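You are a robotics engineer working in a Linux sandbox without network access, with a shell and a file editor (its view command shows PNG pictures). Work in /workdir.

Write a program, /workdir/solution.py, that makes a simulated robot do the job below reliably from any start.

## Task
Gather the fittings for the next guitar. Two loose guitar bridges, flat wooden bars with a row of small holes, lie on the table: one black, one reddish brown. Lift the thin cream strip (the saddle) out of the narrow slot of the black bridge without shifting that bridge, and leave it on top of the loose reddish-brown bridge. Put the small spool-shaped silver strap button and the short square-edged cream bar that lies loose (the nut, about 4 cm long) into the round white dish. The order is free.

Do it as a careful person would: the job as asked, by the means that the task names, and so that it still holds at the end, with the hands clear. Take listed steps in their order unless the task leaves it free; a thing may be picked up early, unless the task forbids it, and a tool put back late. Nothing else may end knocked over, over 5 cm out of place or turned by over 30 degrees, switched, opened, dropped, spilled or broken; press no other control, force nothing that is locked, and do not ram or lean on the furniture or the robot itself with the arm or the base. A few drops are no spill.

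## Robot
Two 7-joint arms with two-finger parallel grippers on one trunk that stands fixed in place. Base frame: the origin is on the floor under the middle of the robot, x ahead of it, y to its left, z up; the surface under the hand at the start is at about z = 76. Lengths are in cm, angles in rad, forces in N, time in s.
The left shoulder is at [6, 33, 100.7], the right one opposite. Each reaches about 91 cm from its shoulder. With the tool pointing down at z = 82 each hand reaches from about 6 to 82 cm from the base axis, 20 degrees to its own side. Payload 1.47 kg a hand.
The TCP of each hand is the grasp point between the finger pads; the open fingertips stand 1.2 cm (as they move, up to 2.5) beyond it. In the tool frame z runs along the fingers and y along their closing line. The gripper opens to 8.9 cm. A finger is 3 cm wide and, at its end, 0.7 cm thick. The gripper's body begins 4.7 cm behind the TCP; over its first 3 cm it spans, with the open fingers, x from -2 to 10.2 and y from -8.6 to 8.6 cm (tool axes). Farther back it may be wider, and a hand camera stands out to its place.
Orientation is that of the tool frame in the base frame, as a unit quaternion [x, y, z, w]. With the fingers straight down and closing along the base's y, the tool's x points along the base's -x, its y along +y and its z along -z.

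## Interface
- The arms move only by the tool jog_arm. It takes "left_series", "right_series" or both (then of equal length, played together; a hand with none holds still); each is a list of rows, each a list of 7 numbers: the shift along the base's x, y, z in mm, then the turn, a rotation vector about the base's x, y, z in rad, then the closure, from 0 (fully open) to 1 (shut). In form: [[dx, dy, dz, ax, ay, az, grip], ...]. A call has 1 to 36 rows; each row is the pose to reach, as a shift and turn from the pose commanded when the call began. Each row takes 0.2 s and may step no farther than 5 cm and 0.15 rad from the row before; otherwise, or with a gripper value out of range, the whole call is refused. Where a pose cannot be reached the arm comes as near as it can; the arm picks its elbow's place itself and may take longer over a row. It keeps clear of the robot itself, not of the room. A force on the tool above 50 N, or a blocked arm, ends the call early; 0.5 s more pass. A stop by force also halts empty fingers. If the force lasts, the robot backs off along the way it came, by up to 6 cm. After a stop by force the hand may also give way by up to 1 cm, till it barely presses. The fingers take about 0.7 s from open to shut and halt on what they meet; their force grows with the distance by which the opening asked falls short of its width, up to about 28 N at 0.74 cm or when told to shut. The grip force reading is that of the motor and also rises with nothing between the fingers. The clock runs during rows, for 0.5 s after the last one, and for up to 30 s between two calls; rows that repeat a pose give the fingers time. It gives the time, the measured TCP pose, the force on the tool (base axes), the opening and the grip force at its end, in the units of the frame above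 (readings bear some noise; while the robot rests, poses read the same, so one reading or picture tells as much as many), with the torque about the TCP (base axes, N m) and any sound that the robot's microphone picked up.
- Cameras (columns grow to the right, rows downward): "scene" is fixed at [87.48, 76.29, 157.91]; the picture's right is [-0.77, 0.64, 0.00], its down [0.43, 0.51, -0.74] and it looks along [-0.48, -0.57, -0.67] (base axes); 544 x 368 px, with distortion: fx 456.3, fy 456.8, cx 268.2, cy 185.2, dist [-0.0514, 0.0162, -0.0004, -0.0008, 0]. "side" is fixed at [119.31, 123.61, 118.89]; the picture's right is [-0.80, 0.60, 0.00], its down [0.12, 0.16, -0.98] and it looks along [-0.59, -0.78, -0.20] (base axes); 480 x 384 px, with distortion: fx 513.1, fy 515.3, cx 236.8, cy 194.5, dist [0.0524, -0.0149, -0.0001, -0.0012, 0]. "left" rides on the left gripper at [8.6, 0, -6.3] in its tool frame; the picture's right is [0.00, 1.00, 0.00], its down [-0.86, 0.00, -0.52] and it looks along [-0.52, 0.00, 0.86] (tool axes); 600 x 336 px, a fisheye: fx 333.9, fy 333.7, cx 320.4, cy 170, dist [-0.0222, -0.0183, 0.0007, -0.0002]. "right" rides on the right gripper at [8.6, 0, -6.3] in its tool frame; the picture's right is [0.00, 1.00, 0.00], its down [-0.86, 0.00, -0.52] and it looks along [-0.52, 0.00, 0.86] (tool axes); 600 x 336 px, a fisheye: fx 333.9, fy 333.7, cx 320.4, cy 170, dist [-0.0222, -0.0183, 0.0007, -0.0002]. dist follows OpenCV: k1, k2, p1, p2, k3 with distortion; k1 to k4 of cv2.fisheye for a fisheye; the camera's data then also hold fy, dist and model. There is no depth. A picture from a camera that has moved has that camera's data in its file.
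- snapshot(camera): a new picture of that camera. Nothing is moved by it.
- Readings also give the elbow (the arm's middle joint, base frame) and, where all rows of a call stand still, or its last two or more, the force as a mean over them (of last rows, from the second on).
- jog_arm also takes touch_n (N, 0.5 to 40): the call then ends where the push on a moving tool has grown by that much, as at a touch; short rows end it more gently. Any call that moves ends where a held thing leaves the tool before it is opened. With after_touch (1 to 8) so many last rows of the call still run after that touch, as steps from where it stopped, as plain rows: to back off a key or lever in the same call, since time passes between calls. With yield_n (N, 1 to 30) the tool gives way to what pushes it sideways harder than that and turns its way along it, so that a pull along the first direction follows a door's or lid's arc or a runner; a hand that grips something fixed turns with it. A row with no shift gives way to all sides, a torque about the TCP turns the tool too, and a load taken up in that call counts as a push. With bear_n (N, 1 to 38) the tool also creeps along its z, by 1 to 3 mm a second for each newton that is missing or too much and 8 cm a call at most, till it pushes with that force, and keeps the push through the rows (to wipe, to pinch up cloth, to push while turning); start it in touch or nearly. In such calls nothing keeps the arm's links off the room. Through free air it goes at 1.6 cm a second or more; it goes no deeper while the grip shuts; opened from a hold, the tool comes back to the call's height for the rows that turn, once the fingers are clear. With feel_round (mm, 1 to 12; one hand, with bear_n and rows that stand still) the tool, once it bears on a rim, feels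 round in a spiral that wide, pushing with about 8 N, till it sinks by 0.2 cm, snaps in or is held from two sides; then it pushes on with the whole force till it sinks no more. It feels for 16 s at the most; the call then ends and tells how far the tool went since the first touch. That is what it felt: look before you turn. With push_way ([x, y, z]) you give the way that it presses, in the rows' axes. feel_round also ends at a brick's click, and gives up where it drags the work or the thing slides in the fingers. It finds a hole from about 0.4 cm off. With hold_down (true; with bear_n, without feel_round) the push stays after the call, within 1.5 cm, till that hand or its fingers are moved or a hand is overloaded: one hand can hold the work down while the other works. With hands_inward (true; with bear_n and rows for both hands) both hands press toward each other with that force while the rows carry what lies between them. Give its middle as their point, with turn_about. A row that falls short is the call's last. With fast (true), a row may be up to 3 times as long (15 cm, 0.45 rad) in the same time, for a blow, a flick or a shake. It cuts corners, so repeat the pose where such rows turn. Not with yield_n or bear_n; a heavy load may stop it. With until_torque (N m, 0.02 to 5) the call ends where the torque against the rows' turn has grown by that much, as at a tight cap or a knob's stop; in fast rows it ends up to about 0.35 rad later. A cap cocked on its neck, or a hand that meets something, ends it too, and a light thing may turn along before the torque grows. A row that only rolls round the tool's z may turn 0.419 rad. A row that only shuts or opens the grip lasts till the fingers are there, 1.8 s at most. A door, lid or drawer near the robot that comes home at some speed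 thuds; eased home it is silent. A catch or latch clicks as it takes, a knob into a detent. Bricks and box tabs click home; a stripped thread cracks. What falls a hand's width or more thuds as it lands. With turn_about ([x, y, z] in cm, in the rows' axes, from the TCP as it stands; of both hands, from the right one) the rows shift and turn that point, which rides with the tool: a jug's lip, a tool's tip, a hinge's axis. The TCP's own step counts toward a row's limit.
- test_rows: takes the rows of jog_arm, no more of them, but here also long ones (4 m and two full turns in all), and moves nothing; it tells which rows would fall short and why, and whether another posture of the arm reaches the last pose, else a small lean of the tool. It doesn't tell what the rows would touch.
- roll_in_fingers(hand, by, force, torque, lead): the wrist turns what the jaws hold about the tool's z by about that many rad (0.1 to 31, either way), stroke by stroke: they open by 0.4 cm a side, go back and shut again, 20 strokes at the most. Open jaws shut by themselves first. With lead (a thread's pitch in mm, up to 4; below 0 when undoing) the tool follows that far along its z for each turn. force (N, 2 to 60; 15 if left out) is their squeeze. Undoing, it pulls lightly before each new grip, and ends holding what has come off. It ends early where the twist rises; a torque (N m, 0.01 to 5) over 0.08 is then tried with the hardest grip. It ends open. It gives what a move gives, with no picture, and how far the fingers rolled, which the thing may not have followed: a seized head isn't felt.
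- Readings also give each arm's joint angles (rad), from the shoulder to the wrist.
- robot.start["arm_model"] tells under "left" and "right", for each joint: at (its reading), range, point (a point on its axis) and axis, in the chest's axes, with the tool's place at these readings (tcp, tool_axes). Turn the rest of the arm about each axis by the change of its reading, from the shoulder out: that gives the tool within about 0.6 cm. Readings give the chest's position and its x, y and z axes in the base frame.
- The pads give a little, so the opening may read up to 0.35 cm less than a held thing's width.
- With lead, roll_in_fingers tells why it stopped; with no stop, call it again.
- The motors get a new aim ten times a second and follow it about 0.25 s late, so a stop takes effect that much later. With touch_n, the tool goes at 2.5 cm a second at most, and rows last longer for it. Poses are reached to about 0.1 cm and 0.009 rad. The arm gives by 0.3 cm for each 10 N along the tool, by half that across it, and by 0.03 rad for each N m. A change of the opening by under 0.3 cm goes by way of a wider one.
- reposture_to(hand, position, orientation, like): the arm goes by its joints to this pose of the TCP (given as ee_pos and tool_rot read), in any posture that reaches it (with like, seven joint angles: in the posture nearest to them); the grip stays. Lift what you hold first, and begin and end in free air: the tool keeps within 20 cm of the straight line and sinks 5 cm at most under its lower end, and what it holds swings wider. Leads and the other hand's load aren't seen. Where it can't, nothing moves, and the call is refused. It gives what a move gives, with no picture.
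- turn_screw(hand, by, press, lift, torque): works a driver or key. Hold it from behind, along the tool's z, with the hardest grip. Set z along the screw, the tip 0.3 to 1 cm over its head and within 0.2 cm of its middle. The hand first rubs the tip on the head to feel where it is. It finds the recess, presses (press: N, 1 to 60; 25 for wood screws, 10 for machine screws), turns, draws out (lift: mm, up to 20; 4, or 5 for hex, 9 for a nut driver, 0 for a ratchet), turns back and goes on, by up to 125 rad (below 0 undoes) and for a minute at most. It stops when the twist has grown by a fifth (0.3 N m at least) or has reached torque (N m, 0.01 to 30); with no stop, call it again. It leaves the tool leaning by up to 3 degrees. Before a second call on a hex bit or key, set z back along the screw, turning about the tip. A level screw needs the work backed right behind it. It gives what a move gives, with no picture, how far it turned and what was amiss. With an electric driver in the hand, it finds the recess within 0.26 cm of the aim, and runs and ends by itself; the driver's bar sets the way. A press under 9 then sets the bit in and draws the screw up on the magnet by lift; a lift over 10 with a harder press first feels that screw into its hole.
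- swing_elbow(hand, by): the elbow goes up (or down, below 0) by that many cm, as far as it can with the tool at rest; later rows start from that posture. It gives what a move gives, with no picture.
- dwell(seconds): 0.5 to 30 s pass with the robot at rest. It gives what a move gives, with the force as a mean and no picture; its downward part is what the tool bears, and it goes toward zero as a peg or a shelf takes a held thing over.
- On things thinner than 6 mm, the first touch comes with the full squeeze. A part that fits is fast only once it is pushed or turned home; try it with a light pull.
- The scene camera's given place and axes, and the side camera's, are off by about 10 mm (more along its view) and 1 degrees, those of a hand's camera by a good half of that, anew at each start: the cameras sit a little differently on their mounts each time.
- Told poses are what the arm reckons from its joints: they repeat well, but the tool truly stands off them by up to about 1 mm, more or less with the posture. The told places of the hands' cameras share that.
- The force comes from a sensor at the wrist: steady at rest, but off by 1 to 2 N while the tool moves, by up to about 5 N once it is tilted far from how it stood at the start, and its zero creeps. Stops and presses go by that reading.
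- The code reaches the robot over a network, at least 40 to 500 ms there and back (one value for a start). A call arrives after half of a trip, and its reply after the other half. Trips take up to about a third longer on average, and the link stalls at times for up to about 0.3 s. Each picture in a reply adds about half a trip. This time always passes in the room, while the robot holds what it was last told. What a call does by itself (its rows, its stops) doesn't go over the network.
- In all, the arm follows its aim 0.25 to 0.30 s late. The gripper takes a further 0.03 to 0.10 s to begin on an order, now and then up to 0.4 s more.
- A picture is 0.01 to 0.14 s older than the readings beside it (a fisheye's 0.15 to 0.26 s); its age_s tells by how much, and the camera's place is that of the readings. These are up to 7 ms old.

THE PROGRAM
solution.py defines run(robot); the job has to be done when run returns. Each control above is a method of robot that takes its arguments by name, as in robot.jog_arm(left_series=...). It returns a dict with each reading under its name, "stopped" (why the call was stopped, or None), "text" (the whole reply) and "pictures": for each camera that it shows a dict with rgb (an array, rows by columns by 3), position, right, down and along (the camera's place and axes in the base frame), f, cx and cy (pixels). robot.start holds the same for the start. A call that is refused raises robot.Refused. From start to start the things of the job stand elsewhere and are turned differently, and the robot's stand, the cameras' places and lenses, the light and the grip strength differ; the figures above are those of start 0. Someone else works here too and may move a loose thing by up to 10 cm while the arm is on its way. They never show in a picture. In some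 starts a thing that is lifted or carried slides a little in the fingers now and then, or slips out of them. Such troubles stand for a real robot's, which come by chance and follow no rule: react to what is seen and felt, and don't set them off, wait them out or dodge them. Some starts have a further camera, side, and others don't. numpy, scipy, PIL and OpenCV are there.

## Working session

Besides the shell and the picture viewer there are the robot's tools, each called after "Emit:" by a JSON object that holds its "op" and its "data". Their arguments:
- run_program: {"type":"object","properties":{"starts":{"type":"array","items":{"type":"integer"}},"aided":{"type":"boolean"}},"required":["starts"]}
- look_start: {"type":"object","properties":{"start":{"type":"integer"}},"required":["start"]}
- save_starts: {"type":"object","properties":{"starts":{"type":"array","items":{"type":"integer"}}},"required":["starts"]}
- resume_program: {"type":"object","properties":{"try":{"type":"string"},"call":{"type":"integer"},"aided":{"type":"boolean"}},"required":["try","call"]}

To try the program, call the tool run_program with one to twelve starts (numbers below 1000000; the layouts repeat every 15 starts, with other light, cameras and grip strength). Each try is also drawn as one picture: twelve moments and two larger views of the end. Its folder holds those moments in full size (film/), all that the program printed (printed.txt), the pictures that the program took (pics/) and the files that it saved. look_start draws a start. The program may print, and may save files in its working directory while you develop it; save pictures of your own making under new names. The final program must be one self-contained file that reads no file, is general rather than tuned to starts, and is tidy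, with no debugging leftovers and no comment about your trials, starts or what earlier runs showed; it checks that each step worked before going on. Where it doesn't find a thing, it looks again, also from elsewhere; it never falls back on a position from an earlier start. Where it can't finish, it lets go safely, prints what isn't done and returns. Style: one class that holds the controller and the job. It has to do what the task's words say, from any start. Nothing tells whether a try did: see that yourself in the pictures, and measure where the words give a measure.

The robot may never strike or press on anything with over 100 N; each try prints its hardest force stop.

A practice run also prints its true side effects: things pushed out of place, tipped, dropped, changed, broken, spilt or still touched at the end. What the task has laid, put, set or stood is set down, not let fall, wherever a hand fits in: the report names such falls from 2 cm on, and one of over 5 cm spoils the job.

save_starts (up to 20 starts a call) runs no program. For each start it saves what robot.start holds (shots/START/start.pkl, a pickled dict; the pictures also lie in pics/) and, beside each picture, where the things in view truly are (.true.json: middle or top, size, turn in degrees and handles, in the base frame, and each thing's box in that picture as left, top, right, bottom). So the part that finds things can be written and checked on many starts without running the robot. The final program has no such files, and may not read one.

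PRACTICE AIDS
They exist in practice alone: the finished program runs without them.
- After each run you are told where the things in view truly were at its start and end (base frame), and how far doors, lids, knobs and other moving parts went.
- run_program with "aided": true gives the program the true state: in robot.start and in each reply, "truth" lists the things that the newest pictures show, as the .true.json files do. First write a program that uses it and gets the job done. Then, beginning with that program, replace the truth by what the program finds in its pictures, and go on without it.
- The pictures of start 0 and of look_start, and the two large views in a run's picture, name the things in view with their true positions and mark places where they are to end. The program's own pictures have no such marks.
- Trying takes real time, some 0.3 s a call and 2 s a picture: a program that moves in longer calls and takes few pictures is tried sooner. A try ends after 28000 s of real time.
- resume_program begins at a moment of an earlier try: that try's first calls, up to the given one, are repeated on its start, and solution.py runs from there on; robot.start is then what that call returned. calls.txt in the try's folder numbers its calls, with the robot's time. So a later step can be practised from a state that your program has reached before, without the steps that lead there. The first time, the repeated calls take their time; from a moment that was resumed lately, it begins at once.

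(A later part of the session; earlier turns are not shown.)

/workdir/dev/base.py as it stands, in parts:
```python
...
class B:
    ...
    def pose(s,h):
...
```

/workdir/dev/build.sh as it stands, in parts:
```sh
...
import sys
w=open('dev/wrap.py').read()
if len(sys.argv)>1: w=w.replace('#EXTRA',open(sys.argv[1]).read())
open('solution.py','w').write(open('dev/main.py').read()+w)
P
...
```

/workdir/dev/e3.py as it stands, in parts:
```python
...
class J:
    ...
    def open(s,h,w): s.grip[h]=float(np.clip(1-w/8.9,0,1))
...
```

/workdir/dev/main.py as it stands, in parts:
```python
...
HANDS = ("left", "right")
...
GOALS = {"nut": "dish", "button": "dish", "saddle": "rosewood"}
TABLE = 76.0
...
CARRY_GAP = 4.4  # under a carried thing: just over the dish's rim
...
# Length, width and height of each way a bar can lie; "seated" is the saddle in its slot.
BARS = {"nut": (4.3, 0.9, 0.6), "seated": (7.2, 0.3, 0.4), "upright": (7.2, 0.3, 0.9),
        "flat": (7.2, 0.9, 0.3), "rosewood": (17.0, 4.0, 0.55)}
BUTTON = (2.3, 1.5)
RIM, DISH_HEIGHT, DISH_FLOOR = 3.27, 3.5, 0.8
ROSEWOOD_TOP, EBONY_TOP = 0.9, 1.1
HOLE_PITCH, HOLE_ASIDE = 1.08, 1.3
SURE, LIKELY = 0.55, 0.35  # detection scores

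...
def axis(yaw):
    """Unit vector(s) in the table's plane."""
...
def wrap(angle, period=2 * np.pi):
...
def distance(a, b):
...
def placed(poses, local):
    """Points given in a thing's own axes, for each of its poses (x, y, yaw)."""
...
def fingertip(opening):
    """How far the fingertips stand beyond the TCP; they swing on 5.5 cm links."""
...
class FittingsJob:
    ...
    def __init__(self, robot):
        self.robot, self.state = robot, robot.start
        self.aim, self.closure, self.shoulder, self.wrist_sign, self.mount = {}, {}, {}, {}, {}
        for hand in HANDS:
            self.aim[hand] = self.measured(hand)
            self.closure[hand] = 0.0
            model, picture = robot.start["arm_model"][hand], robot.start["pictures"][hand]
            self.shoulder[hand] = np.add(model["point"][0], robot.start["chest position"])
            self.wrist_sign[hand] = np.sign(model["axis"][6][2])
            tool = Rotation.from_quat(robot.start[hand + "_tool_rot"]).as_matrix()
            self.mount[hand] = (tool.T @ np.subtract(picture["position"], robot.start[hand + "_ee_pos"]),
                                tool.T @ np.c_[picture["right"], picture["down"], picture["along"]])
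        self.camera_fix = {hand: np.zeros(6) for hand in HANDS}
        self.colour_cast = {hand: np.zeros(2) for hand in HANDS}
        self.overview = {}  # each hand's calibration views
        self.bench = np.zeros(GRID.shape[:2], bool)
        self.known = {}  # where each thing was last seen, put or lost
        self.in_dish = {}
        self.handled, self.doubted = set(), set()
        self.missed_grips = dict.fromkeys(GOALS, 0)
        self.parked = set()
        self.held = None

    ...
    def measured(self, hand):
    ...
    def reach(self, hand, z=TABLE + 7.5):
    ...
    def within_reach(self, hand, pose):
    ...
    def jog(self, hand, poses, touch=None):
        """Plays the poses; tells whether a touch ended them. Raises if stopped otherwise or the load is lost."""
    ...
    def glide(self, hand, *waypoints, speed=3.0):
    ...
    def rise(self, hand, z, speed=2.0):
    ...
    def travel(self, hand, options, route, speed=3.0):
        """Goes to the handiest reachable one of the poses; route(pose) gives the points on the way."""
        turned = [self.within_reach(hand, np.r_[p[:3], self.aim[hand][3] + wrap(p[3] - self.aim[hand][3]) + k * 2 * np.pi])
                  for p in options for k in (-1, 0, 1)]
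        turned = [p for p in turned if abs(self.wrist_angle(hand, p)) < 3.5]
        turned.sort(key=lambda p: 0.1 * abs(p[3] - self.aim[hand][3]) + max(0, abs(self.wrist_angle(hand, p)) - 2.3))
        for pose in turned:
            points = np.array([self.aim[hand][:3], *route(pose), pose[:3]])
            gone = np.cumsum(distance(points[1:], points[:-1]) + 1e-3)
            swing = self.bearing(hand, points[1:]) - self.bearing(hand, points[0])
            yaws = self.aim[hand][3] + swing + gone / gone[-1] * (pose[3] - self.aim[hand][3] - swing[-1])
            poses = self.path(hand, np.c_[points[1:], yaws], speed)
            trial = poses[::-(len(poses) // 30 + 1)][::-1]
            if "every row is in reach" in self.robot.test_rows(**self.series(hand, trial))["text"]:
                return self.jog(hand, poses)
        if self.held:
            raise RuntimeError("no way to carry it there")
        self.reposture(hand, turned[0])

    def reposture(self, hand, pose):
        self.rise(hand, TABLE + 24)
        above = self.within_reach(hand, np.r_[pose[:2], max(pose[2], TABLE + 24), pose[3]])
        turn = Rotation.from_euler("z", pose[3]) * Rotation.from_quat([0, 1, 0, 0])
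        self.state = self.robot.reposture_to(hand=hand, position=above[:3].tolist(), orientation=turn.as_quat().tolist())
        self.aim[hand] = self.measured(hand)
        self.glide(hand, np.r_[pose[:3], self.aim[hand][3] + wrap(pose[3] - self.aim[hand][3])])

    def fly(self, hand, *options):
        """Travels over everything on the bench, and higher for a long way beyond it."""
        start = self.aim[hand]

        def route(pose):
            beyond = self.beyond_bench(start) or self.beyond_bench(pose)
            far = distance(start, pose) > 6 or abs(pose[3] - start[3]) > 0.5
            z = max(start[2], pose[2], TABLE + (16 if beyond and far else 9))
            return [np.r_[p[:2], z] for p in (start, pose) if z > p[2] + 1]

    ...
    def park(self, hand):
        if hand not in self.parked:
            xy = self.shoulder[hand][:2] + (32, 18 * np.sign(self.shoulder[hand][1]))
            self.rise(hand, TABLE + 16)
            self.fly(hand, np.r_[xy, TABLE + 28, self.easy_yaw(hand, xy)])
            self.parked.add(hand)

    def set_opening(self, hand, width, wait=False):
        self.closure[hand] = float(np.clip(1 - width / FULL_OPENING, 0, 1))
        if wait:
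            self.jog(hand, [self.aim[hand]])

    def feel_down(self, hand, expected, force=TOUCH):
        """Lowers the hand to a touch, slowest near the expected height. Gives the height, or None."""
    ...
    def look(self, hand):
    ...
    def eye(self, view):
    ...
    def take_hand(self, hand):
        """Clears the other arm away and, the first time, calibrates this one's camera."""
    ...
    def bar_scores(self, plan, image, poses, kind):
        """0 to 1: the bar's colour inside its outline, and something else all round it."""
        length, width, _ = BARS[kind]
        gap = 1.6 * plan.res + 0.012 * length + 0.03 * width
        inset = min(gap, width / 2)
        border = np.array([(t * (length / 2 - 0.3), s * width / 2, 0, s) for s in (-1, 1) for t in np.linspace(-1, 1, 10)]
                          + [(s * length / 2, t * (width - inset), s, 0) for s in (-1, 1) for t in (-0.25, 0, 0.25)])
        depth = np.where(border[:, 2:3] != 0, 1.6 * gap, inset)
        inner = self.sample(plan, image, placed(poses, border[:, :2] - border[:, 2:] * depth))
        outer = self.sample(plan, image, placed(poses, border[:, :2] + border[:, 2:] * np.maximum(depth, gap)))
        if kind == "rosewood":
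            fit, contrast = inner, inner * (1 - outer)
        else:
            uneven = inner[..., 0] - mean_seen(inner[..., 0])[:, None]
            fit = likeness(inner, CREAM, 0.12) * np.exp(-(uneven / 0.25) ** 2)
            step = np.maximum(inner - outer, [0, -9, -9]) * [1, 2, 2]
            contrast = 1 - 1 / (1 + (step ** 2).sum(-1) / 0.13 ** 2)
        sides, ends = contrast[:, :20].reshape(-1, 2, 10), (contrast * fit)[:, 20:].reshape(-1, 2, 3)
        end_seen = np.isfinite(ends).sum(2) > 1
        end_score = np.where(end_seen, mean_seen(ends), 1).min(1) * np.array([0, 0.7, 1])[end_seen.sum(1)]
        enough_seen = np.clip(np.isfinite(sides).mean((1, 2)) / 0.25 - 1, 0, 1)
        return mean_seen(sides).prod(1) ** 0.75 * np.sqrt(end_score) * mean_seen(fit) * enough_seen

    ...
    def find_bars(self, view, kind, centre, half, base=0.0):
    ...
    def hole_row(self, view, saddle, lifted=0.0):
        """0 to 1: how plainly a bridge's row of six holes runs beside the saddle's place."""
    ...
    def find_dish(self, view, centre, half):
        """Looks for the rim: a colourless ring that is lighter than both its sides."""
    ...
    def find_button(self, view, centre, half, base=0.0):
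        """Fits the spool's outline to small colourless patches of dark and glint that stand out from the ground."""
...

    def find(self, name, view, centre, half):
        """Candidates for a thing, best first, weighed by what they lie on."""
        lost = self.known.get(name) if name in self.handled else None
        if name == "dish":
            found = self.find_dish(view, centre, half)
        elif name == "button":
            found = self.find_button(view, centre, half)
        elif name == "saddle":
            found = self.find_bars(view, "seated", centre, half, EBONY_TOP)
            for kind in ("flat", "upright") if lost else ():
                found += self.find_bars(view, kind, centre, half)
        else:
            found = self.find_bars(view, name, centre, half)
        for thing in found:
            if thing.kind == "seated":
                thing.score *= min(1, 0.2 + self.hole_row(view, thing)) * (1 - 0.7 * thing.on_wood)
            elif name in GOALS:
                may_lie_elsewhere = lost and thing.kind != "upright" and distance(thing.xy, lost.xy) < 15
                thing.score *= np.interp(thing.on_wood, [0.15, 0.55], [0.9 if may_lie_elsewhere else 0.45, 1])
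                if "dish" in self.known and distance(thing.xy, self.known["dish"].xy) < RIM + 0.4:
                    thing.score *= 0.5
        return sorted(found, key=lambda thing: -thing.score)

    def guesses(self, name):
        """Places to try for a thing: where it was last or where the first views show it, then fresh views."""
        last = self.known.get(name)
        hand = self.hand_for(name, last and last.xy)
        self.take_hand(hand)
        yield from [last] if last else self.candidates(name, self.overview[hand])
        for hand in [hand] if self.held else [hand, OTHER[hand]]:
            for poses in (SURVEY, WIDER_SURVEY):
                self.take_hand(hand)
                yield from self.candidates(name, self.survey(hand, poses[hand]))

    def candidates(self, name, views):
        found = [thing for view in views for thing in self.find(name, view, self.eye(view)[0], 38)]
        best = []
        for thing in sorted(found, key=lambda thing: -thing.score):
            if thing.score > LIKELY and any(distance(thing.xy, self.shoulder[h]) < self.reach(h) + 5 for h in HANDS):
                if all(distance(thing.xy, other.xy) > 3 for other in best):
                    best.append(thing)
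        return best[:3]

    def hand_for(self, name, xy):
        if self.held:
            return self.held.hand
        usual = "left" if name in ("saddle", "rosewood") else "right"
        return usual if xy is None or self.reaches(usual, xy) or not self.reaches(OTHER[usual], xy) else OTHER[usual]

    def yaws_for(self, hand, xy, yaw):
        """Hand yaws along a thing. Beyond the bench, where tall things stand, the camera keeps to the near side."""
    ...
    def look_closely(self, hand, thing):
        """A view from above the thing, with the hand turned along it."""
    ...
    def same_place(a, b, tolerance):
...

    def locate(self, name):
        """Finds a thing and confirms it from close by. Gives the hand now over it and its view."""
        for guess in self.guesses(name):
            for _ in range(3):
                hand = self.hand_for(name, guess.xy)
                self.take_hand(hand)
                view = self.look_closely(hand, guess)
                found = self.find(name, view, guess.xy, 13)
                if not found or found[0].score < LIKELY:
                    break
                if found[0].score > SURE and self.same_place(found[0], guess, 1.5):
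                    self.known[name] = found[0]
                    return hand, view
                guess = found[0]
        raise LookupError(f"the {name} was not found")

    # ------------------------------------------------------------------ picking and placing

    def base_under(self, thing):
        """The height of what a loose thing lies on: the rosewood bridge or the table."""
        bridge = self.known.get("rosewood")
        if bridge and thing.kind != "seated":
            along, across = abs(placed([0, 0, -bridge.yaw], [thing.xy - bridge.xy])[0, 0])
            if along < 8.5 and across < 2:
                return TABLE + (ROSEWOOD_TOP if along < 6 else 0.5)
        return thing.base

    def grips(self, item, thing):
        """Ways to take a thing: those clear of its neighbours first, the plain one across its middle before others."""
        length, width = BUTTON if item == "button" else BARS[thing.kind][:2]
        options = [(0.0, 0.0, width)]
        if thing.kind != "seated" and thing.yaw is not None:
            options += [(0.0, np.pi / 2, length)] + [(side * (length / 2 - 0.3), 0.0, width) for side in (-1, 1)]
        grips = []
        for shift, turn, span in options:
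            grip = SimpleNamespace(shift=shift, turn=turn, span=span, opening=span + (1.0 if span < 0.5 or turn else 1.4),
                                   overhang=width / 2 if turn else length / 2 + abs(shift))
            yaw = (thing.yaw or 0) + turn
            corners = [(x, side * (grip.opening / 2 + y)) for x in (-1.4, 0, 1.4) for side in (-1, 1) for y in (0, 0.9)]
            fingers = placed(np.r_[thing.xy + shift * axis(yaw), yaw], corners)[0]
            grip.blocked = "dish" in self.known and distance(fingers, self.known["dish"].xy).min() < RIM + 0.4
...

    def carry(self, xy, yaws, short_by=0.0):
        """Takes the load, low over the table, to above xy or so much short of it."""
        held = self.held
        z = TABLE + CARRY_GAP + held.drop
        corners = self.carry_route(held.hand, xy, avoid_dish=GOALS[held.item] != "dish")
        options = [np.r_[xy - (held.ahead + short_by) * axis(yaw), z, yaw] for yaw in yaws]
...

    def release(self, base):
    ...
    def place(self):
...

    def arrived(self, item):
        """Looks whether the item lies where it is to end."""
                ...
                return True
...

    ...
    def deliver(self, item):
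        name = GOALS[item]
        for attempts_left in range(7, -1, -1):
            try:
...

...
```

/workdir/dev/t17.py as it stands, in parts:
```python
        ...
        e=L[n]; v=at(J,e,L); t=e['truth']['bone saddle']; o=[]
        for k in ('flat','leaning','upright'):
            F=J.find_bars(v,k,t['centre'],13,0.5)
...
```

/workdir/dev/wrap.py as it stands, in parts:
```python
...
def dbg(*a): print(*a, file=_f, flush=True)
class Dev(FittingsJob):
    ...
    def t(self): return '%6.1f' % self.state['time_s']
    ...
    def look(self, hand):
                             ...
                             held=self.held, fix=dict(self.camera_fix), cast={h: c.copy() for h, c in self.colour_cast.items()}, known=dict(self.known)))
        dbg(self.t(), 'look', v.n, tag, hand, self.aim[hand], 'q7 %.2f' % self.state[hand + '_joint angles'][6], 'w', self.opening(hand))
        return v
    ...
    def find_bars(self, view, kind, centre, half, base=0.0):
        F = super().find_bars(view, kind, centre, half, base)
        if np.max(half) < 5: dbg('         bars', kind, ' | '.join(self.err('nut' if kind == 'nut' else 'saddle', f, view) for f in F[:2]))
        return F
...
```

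```bash
cd /workdir; cp dev/main.py dev/main_v1.py; python3 - <<'E'
s=open('dev/main.py').read()
def rep(a,b):
    global s
    assert s.count(a)==1,(s.count(a),a)
    s=s.replace(a,b)
def between(a,b,new):
    global s
    i=s.index(a); j=s.index(b,i); s=s[:i]+new+s[j:]
rep('''            step = np.maximum(inner - outer, [0, -9, -9]) * [1, 2, 2]
            contrast = 1 - 1 / (1 + (step ** 2).sum(-1) / 0.13 ** 2)
''','''            step = (inner - outer) / [0.13, 0.04, 0.04]
            contrast = (1 - 1 / (1 + (step ** 2).sum(-1))) * np.exp(-(np.minimum(step[..., 0], 0) / 1.5) ** 2)
''')
rep('''BARS = {"nut": (4.3, 0.9, 0.6), "seated": (7.2, 0.3, 0.4), "upright": (7.2, 0.3, 0.9),
        "flat": (7.2, 0.9, 0.3), "rosewood": (17.0, 4.0, 0.55)}
''','''BARS = {"nut": (4.3, 0.9, 0.6), "nut on edge": (4.3, 0.6, 0.9), "seated": (7.2, 0.3, 0.4),
        "upright": (7.2, 0.3, 0.9), "flat": (7.2, 0.9, 0.3), "rosewood": (17.0, 4.0, 0.55)}
LOOSE_LIES = {"nut": ("nut", "nut on edge"), "saddle": ("flat", "upright")}
''')
between('    def find(self','    def guesses','''    def find(self, name, view, centre, half):
        """Candidates for a thing within reach, best first, weighed by what they lie on."""
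        last = self.known[name] if name in self.handled else None
        if name == "dish":
            found = self.find_dish(view, centre, half)
        elif name == "button":
            found = self.find_button(view, centre, half)
        elif name == "saddle":
            found = self.find_bars(view, "seated", centre, half, EBONY_TOP)
        else:
            found = self.find_bars(view, name, centre, half)
        if last and name in LOOSE_LIES:  # it may lie on the table or on a bridge
            found += [thing for kind in LOOSE_LIES[name] for thing in self.find_bars(view, kind, centre, half, 0.5)]
        for thing in found:
            if thing.kind == "seated":
                thing.score *= min(1, 0.2 + self.hole_row(view, thing)) * (1 - 0.7 * thing.on_wood)
            elif name in GOALS:
                may_lie_elsewhere = last and distance(thing.xy, last.xy) < 15
                thing.score *= np.interp(thing.on_wood, [0.15, 0.55], [0.95 if may_lie_elsewhere else 0.45, 1])
                if "dish" in self.known and distance(thing.xy, self.known["dish"].xy) < RIM + 0.4:
                    thing.score *= 0.5
        found = [t for t in found if any(distance(t.xy, self.shoulder[h]) < self.reach(h) + 3 for h in HANDS)]
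        return self.distinct(found)

    @staticmethod
    def distinct(found):
        """The likely ones, best first, and only one for each place."""
        best = []
        for thing in sorted(found, key=lambda thing: -thing.score):
            if thing.score > LIKELY and all(distance(thing.xy, other.xy) > 2 for other in best):
                best.append(thing)
        return best

''')
between('    def candidates','    def hand_for(','''    def candidates(self, name, views):
        return self.distinct([thing for view in views for thing in self.find(name, view, self.eye(view)[0], 38)])[:3]

''')
between('    def locate','    def carry(self','''    def locate(self, name):
        """Finds a thing and confirms it from close by. Gives the hand now over it and its view."""
        for guess in self.guesses(name):
            leads, refuted = [guess], []
            while leads and len(refuted) < 5:
                guess = leads.pop(0)
                hand = self.hand_for(name, guess.xy)
                self.take_hand(hand)
                view = self.look_closely(hand, guess)
                found = self.find(name, view, guess.xy, 13)
                if found and found[0].score > SURE and self.same_place(found[0], guess, 1.5):
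                    self.known[name] = found[0]
                    return hand, view
                refuted.append(guess)
                leads = self.distinct(leads + found)
                leads = [t for t in leads if t.score > SURE or not any(self.same_place(t, r, 1.5) for r in refuted)]
        raise LookupError(f"the {name} was not found")

    # ------------------------------------------------------------------ picking and placing

    def obstacle_heights(self, points, item):
        """How high the known things other than the item stand at these points."""
        heights = np.zeros(len(points))
        for name, (half_length, half_width, height) in OBSTACLES.items():
            if name in self.known and name != item:
                thing = self.known[name]
                along, across = abs(placed([0, 0, -(thing.yaw or 0)], points - thing.xy)[0].T)
                inside = np.hypot(along, across) < half_width if name == "dish" else (along < half_length) & (across < half_width)
                heights = np.maximum(heights, inside * height)
        return heights

    def choose_grip(self, item):
        """Across the middle if there is room; else nearer to an end or end to end, and away from grips that missed."""
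        thing = self.known[item]
        length, width = BUTTON if item == "button" else BARS[thing.kind][:2]
        ways = [(0.0, width, length, 0.0)]
        if thing.kind != "seated" and thing.yaw is not None:
            ways = [(turn, span, extent, shift * (extent / 2 + 0.4)) for shift in np.linspace(-1, 1, 9)
                    for turn, span, extent in ((0.0, width, length), (np.pi / 2, length, width))]
        grips = []
        for turn, span, extent, shift in ways:
            yaw, opening = (thing.yaw or 0) + turn, span + (1.0 if span < 0.5 or turn else 1.4)
            xy = thing.xy + shift * axis(yaw)
            tips = [(x, side * (opening / 2 + y)) for x in (-1.5, 0, 1.5) for side in (-1, 1) for y in (0, 0.9)]
            under, *beside = self.obstacle_heights(np.vstack([thing.xy, placed(np.r_[xy, yaw], tips)[0]]), item)
            cost = 0.3 * abs(shift) + turn + 10 * (max(beside) > under) + max(beside)
            cost += sum(2 * np.exp(-(distance(xy, miss) / 2) ** 2) * np.cos(yaw - miss[3]) ** 2 for miss in self.misses[item])
            grips.append(SimpleNamespace(xy=xy, turn=turn, span=span, opening=opening, overhang=extent / 2 + abs(shift), cost=cost))
        return min(grips, key=lambda grip: grip.cost)

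    def line_up(self, hand, item, grip):
        """Hovers with the thing between the fingers; a last look sets the line on which they close."""
        thing = self.known[item]
        near_dish = "dish" in self.known and distance(thing.xy, self.known["dish"].xy) < 10
        z = max(thing.top + 2.0, TABLE + (DISH_HEIGHT + 0.6) * near_dish) + fingertip(grip.opening)
        yaws = [self.aim[hand][3]] if thing.yaw is None else self.yaws_for(hand, thing.xy, thing.yaw + grip.turn)
        self.set_opening(hand, grip.opening)
        self.fly(hand, *[np.r_[grip.xy, z, yaw] for yaw in yaws])
        view, xy, yaw = self.look(hand), grip.xy, self.aim[hand][3]
        where = (thing.xy, 1.5, thing.base - TABLE)
        found = self.find_button(view, *where) if item == "button" else self.find_bars(view, thing.kind, *where)
        found = [t for t in found if t.score > 0.25 and distance(t.xy, thing.xy) < 0.7]
        if not found and item not in self.doubted:  # if it is seen at the same place once more, it is only hidden
            self.doubted.add(item)
            raise RuntimeError("it is no longer under the hand")
        if found and not grip.turn:
            again, across = max(found, key=lambda t: t.score), axis(yaw + np.pi / 2)
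            xy = xy + across * ((again.xy - thing.xy) @ across)
            yaw += 0 if item == "button" else wrap(again.yaw - yaw, np.pi)
        self.glide(hand, np.r_[xy, z, yaw])
        self.misses[item].append(self.aim[hand])
        if distance(self.aim[hand], xy) > 0.3:
            raise RuntimeError("it lies out of reach")

    def pick(self, hand, item):
        thing, grip = self.known[item], self.choose_grip(item)
        self.line_up(hand, item, grip)
        seated, tip = thing.kind == "seated", fingertip(grip.opening)
        expected = (thing.base if seated else TABLE) + tip
        z = self.feel_down(hand, expected)
        if z is None or z > expected + 1.4:
            raise RuntimeError("the fingers did not come down beside it")
        stretch = fingertip(np.clip(1.76, grip.span, grip.opening)) - tip  # the closing fingers reach farther
        gap = 0.02 if item == "saddle" else 0.08
        self.jog(hand, [self.aim[hand] + (0, 0, stretch + gap, 0)])
        self.set_opening(hand, 0, wait=True)
        if self.opening(hand) < 0.15 or abs(self.opening(hand) - grip.span) > 0.85:  # a bar may roll over as they close
            self.set_opening(hand, grip.opening, wait=True)
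            raise RuntimeError("the fingers did not close on it")

        self.handled.add(item)
        self.doubted.discard(item)
        self.misses[item].clear()
        below = gap + (0.55 if seated else 0)
        self.held = SimpleNamespace(
            item=item, hand=hand, thing=thing, width=self.opening(hand), turn=grip.turn, overhang=grip.overhang,
            below=below, drop=fingertip(grip.span) + below, ahead=(thing.xy - grip.xy) @ axis(self.aim[hand][3]))
        self.rise(hand, self.aim[hand][2] + 0.8, speed=0.2)
        self.rise(hand, TABLE + CARRY_GAP + self.held.drop, speed=1.0)
        if seated:
            self.known["ebony"] = thing
            view = self.look(hand)
            if self.hole_row(view, thing, self.aim[hand][2] - z) > self.hole_row(view, thing) + 0.5:
                self.feel_down(hand, z)
                self.release(thing.base)
                raise LookupError("the black bridge comes up with the saddle")

''')
rep("self.missed_grips = dict.fromkeys(GOALS, 0)","self.misses = {item: [] for item in GOALS}  # hand poses at which a grip failed")
rep('''SURE, LIKELY =''','''# Half length, half width and height of what a finger must not land on; the ebony bridge is measured from its slot.
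OBSTACLES = {"dish": (3.9, 3.9, DISH_HEIGHT), "rosewood": (8.7, 2.2, ROSEWOOD_TOP), "ebony": (7.2, 2.8, EBONY_TOP),
             "nut": (2.3, 0.6, 0.6), "button": (1.3, 0.9, 1.5)}
SURE, LIKELY =''')
rep("if not found or found[0].score < LIKELY:\n                self.locate","if not found:\n                self.locate")
rep("for attempts_left in range(7, -1, -1)","for attempts_left in range(12, -1, -1)")
# posture
rep("        for pose in turned:\n","        elbow_up = abs(self.state[hand + \"_joint angles\"][2]) < 0.9\n        for pose in turned if elbow_up or self.held else ():\n")
between('    def reposture','    def fly','''    def reposture(self, hand, pose):
        """Goes to the pose from high above, in the posture with the elbow straight up."""
        try:
            self.rise(hand, TABLE + 24)
        except RuntimeError:
            if self.aim[hand][2] < TABLE + 14:
                raise
        above = self.within_reach(hand, np.r_[pose[:2], max(pose[2], TABLE + 24), pose[3]])
        bearing, sign = self.bearing(hand, above), self.wrist_sign[hand]
        like = np.array([-sign * bearing, 0.3, 0, 1.7, 0, 1.3, sign * wrap(pose[3] - bearing + np.pi)])
        turn = Rotation.from_euler("z", pose[3]) * Rotation.from_quat([0, 1, 0, 0])
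        self.state = self.robot.reposture_to(hand=hand, position=above[:3].tolist(), orientation=turn.as_quat().tolist(),
                                             like=like.tolist())
        self.aim[hand] = self.measured(hand)
        self.glide(hand, np.r_[pose[:3], self.aim[hand][3] + wrap(pose[3] - self.aim[hand][3])])

''')
rep("+ (32, 18 * np.sign(self.shoulder[hand][1]))","+ (42, 30 * np.sign(self.shoulder[hand][1]))")
open('dev/main.py','w').write(s)
w=open('dev/wrap.py').read()
w=w.replace("'q7 %.2f' % self.state[hand + '_joint angles'][6]","'q', np.array(self.state[hand + '_joint angles'])[[0, 1, 2, 6]]")
w=w.replace("    def arrived","""    def set_opening(self, hand, width, wait=False):
        super().set_opening(hand, width, wait)
        if width == 0: dbg('         closed', self.opening(hand))
    def arrived""").replace("'nut' if kind == 'nut' else","'nut' if 'nut' in kind else")
open('dev/wrap.py','w').write(w)
E
sed -i "s/for k in ('flat','leaning','upright')/for k in ('flat','upright')/" dev/t17.py; python3 dev/t17.py | cut -c1-100; python3 dev/t16.py nut look_closely,pick 00[78] | cut -c1-100 & python3 dev/t16.py saddle look_closely,pick 00[78] >/tmp/s.txt; wait; cut -c1-100 /tmp/s.txt
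```

```text
30 43 flat 0.00/0.28 [81.6  29.13] upright 0.83/0.63 [81.75 17.34] [ 5.49 -0.07  0.02] [ 4.36  0.01 
31 30 flat 0.00/0.49 [82.86  4.36] upright 0.79/0.49 [74.66 12.01] [ 5.16 -0.02  0.07] [ 3.86 -0.2  
33 30 flat 0.00/0.00  upright 0.78/0.35 [67.44  1.32] [ 5.21 -0.02  0.05] [ 4.77 -0.11  0.01]
36 31 flat 0.88/0.19 [83.33 14.65] upright 0.29/0.56 [79.06 24.25] [ 5.47 -0.02  0.05] [ 5.43 -0.1  
36 32 flat 0.88/0.00  upright 0.00/0.27 [74.57  2.01] [ 5.43 -0.02  0.06] [ 5.39 -0.1   0.  ]
36 35 flat 0.67/0.17 [71.    4.95] upright 0.00/0.24 [67.48 11.85] [ 5.5  -0.02  0.05] [ 5.49 -0.08 
36 36 flat 0.72/0.17 [61.66 15.98] upright 0.00/0.34 [66.11  5.78] [ 5.47 -0.01  0.04] [ 5.44 -0.08 
36 37 flat 0.75/0.16 [81.08  2.57] upright 0.00/0.26 [70.91  4.99] [ 5.46 -0.02  0.05] [ 5.45 -0.09 
43 38 flat 0.93/0.00  upright 0.36/0.29 [68.29 -1.03] [ 5.42 -0.02  0.07] [ 3.72 -0.18 -0.18]
43 39 flat 0.98/0.39 [73.01  4.61] upright 0.00/0.52 [84.14 10.7 ] [ 5.53 -0.02  0.05] [ 3.86 -0.19 
43 42 flat 0.98/0.43 [73.04  4.76] upright 0.26/0.51 [83.86 10.8 ] [ 5.56 -0.02  0.04] [ 3.92 -0.18 
007_start16 0.90(+0.06,-0.05)/0.00 0.77(+0.11,-0.05)/0.00 -- -- -- --
007_start17 0.89(+0.22,-0.12)/0.00 0.91(+0.10,-0.15)/0.00 -- -- -- --
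007_start18 0.91(+0.06,-0.05)/0.00 0.91(+0.04,-0.04)/0.00 -- -- -- --
007_start19 0.96(-0.11,-0.07)/0.00 0.90(-0.13,-0.12)/0.00 -- -- -- --
007_start20 0.97(-0.08,-0.19)/0.00 0.79(-0.08,-0.11)/0.00 -- -- -- -- -- --
007_start21 0.95(-0.04,+0.16)/0.00 0.78(-0.25,+0.11)/0.00 -- -- -- --
007_start22 0.89(+0.10,+0.11)/0.00 0.76(+0.02,+0.01)/0.00 -- -- -- --
007_start28 0.90(+0.00,-0.02)/0.00 0.79(-0.01,+0.00)/0.00 -- -- -- --
008_start23 0.91(-0.00,-0.04)/0.00 0.90(+0.01,-0.05)/0.00 -- -- -- --
008_start24 0.92(-0.02,-0.02)/0.00 0.83(+0.00,-0.03)/0.00 -- -- -- --
008_start25 0.91(-0.05,-0.05)/0.00 0.86(+0.09,-0.06)/0.00 -- -- -- --
008_start26 0.96(+0.06,-0.06)/0.00 0.87(+0.03,-0.12)/0.00 -- -- -- --
008_start27 0.97(+0.19,-0.09)/0.00 0.86(+0.27,-0.10)/0.00 -- -- -- --
008_start29 0.96(-0.04,-0.03)/0.00 0.85(+0.01,+0.06)/0.00 -- -- -- --
008_start7 0.96(-0.01,+0.07)/0.00 0.88(+0.00,+0.08)/0.00 -- -- -- --
007_start16 0.96(+0.10,+0.16)/0.00 0.93(-0.05,+0.07)/0.00 --
007_start17 0.81(-0.04,+0.04)/0.00 0.64(-0.02,+0.02)/0.00 --
007_start18 0.92(+0.19,-0.03)/0.00 0.90(+0.04,-0.05)/0.00 --
007_start19 0.93(+0.06,-0.05)/0.00 0.91(+0.16,-0.02)/0.00 --
007_start20 0.94(+0.05,-0.05)/0.00 0.88(+0.01,-0.08)/0.00 --
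007_start21 0.94(+0.24,+0.13)/0.00 0.92(+0.22,+0.09)/0.00 --
007_start22 0.96(+0.01,-0.02)/0.00 0.93(-0.20,-0.04)/0.00 --
007_start28 0.82(+0.05,-0.13)/0.00 0.85(+0.06,-0.12)/0.00 --
008_start23 0.95(+0.16,+0.01)/0.00 0.96(+0.16,+0.06)/0.00 --
008_start24 0.94(+0.05,-0.09)/0.00 0.74(+0.07,-0.09)/0.35 --
008_start25 0.87(-0.02,-0.09)/0.00 0.87(+0.02,-0.11)/0.00 --
008_start26 0.89(+0.09,-0.07)/0.51 0.77(-0.05,-0.10)/0.00 --
008_start27 0.96(+0.03,+0.05)/0.00 0.78(+0.15,+0.03)/0.00 --
008_start29 0.94(+0.08,-0.04)/0.00 0.77(+0.05,-0.05)/0.00 --
008_start7 0.95(+0.07,-0.00)/0.00 0.82(+0.10,-0.03)/0.00 --
```

```bash
cd /workdir && ls dev && wc -l dev/main.py && cat dev/build.sh dev/wrap.py dev/x_drop.py
```

```text
base.py
build.sh
data.py
det.py
e1.py
e2.py
e3.py
fix.pkl
main.py
main_v1.py
mont.py
off.py
show.py
sum.py
t1.py
t10.py
t11.py
t12.py
t13.py
t14.py
t15.py
t16.py
t17.py
t2.py
t3.py
t4.py
t5.py
t6.py
t7.py
t8.py
t9.py
vis.py
wrap.py
x_drop.py
1061 dev/main.py
#!/bin/bash
cd /workdir
python3 - "$@" <<'P'
import sys
w=open('dev/wrap.py').read()
if len(sys.argv)>1: w=w.replace('#EXTRA',open(sys.argv[1]).read())
open('solution.py','w').write(open('dev/main.py').read()+w)
P
python3 -c "import ast;ast.parse(open('/workdir/solution.py').read())"


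# ---------------- development wrapper
import pickle, sys, time, traceback
_f = open('dev.txt', 'w')
NAMES = {'nut': 'bone nut', 'saddle': 'bone saddle', 'rosewood': 'rosewood bridge', 'dish': 'glue dish', 'button': 'strap button', 'ebony': 'ebony bridge'}
np.set_printoptions(suppress=True, precision=2, linewidth=200)
def dbg(*a): print(*a, file=_f, flush=True)
class Dev(FittingsJob):
    log, T = [], {}
    def t(self): return '%6.1f' % self.state['time_s']
    def note(self, r):
        for t in r.get('truth', []):
            if t['name'] in NAMES.values():
                o = self.T.get(t['name'])
                if o and np.linalg.norm(np.subtract(o['centre'], t['centre'])) > 0.25:
                    dbg(self.t(), '   TRUTH', t['name'], o['centre'], o['yaw'], '->', t['centre'], t['yaw'], t['tilt'])
                self.T[t['name']] = t
    def look(self, hand):
        r = self.robot.snapshot(camera=hand); self.note(r)
        tag = sys._getframe(1).f_code.co_name
        v = self.make_view(hand, r['pictures'][hand], self.opening(hand)); v.n = len(self.log); v.truth = dict(self.T)
        self.log.append(dict(tag=tag, hand=hand, pic=r['pictures'][hand], truth=dict(self.T), width=self.opening(hand), tcp=self.state[hand + '_ee_pos'],
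                             held=self.held, fix=dict(self.camera_fix), cast={h: c.copy() for h, c in self.colour_cast.items()}, known=dict(self.known)))
        dbg(self.t(), 'look', v.n, tag, hand, self.aim[hand], 'q', np.array(self.state[hand + '_joint angles'])[[0, 1, 2, 6]], 'w', self.opening(hand))
        return v
    def err(self, name, f, view):
        o = '%s %.2f %s' % (f.kind, f.score, f.xy)
        t = view.truth.get(NAMES[name])
        if t:
            a = np.radians(t['yaw']); d = f.xy - t['centre'][:2]
            o += ' err(%+.2f,%+.2f%s)' % (d @ axis(a), d @ axis(a + np.pi / 2), '' if f.yaw is None else ',%.1f' % np.degrees(wrap(f.yaw - a, np.pi)))
        return o
    def find(self, name, view, centre, half):
        F = super().find(name, view, centre, half)
        dbg('         find', name, view.n, ' | '.join(self.err(name, f, view) for f in F[:2] if f is F[0] or f.score > 0.3))
        return F
    def find_bars(self, view, kind, centre, half, base=0.0):
        F = super().find_bars(view, kind, centre, half, base)
        if np.max(half) < 5: dbg('         bars', kind, ' | '.join(self.err('nut' if 'nut' in kind else 'saddle', f, view) for f in F[:2]))
        return F
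    def find_button(self, view, centre, half, base=0.0):
        F = super().find_button(view, centre, half, base)
        if np.max(half) < 5: dbg('         button', ' | '.join(self.err('button', f, view) for f in sorted(F, key=lambda f: -f.score)[:2]))
        return F
    def hole_row(self, *a):
        r = super().hole_row(*a)
        if sys._getframe(1).f_code.co_name == 'pick': dbg('         holes %.2f' % r)
        return r
    def matching_rays(self, views, search):
        r = super().matching_rays(views, search); self.counts.append(len(r[0])); return r
    def calibrate(self, views):
        self.counts = []; super().calibrate(views); h = views[0].hand; fr = self.finger_rays(views)
        dbg(self.t(), 'CALIB', h, self.camera_fix[h] * [1, 1, 1, 57.3, 57.3, 57.3], self.counts, None if fr is None else self.finger_errors(views[0], fr, self.camera_fix[h]))
    def feel_down(self, hand, expected, force=TOUCH):
        z = super().feel_down(hand, expected, force)
        dbg(self.t(), 'touch', sys._getframe(1).f_code.co_name, self.aim[hand], 'off', None if z is None else round(z - expected, 2)); return z
    def reposture(self, hand, pose):
        dbg(self.t(), 'REPOSTURE', hand, pose); super().reposture(hand, pose)
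    def jog(self, hand, poses, touch=None):
        try: return super().jog(hand, poses, touch)
        except Exception as e:
            dbg(self.t(), 'JOGFAIL', repr(e), [f.name for f in traceback.extract_stack()[-6:-1]], poses[-1], self.aim[hand], self.state[hand + '_joint angles']); raise
    def pick(self, hand, item):
        try: super().pick(hand, item)
        except Exception as e: dbg(self.t(), 'PICKFAIL', item, repr(e), self.opening(hand)); raise
        dbg(self.t(), 'HELD', item, self.held.width)
    def set_opening(self, hand, width, wait=False):
        super().set_opening(hand, width, wait)
        if width == 0: dbg('         closed', self.opening(hand))
    def arrived(self, item):
        r = super().arrived(item); dbg(self.t(), 'ARRIVED', item, r); return r
    def set_aside(self, hands):
        dbg(self.t(), 'SET ASIDE', hands); super().set_aside(hands)
#EXTRA
def run(robot):
    j = Dev(robot); j.note(robot.start)
    try: j.run()
    finally:
        dbg(j.t(), 'END', time.process_time())
        pickle.dump(dict(log=j.log, start=robot.start, bench=j.bench), open('log.pkl', 'wb'))
class Dev(Dev):
    """drops each item once on its way"""
    dropped=set()
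    def carry(self, xy, yaws, short_by=0.0):
        h=self.held
        if h.item not in self.dropped:
            self.dropped.add(h.item)
            rng=np.random.default_rng(int(self.robot.start['right_ee_pos'][0]*100+self.robot.start['pictures']['right']['f']*100)+len(self.dropped))
            z=self.aim[h.hand][2]
            pts=np.array([self.aim[h.hand][:2],*self.carry_route(h.hand,xy,GOALS[h.item]!='dish'),xy])
            g=np.r_[0,np.cumsum(distance(pts[1:],pts[:-1]))]; t=rng.uniform(0.0,0.9)*g[-1]
            p=np.array([np.interp(t,g,pts[:,0]),np.interp(t,g,pts[:,1])])
            super().carry(p,[self.aim[h.hand][3]-rng.uniform(0,0.6)])
            self.held=None; self.set_opening(h.hand,h.width+0.6,wait=True); self.set_opening(h.hand,0,wait=True); self.held=h
            dbg(self.t(),'DROPPED',h.item,self.aim[h.hand])
            self.check_load(h.hand)
        super().carry(xy,yaws,short_by)
```

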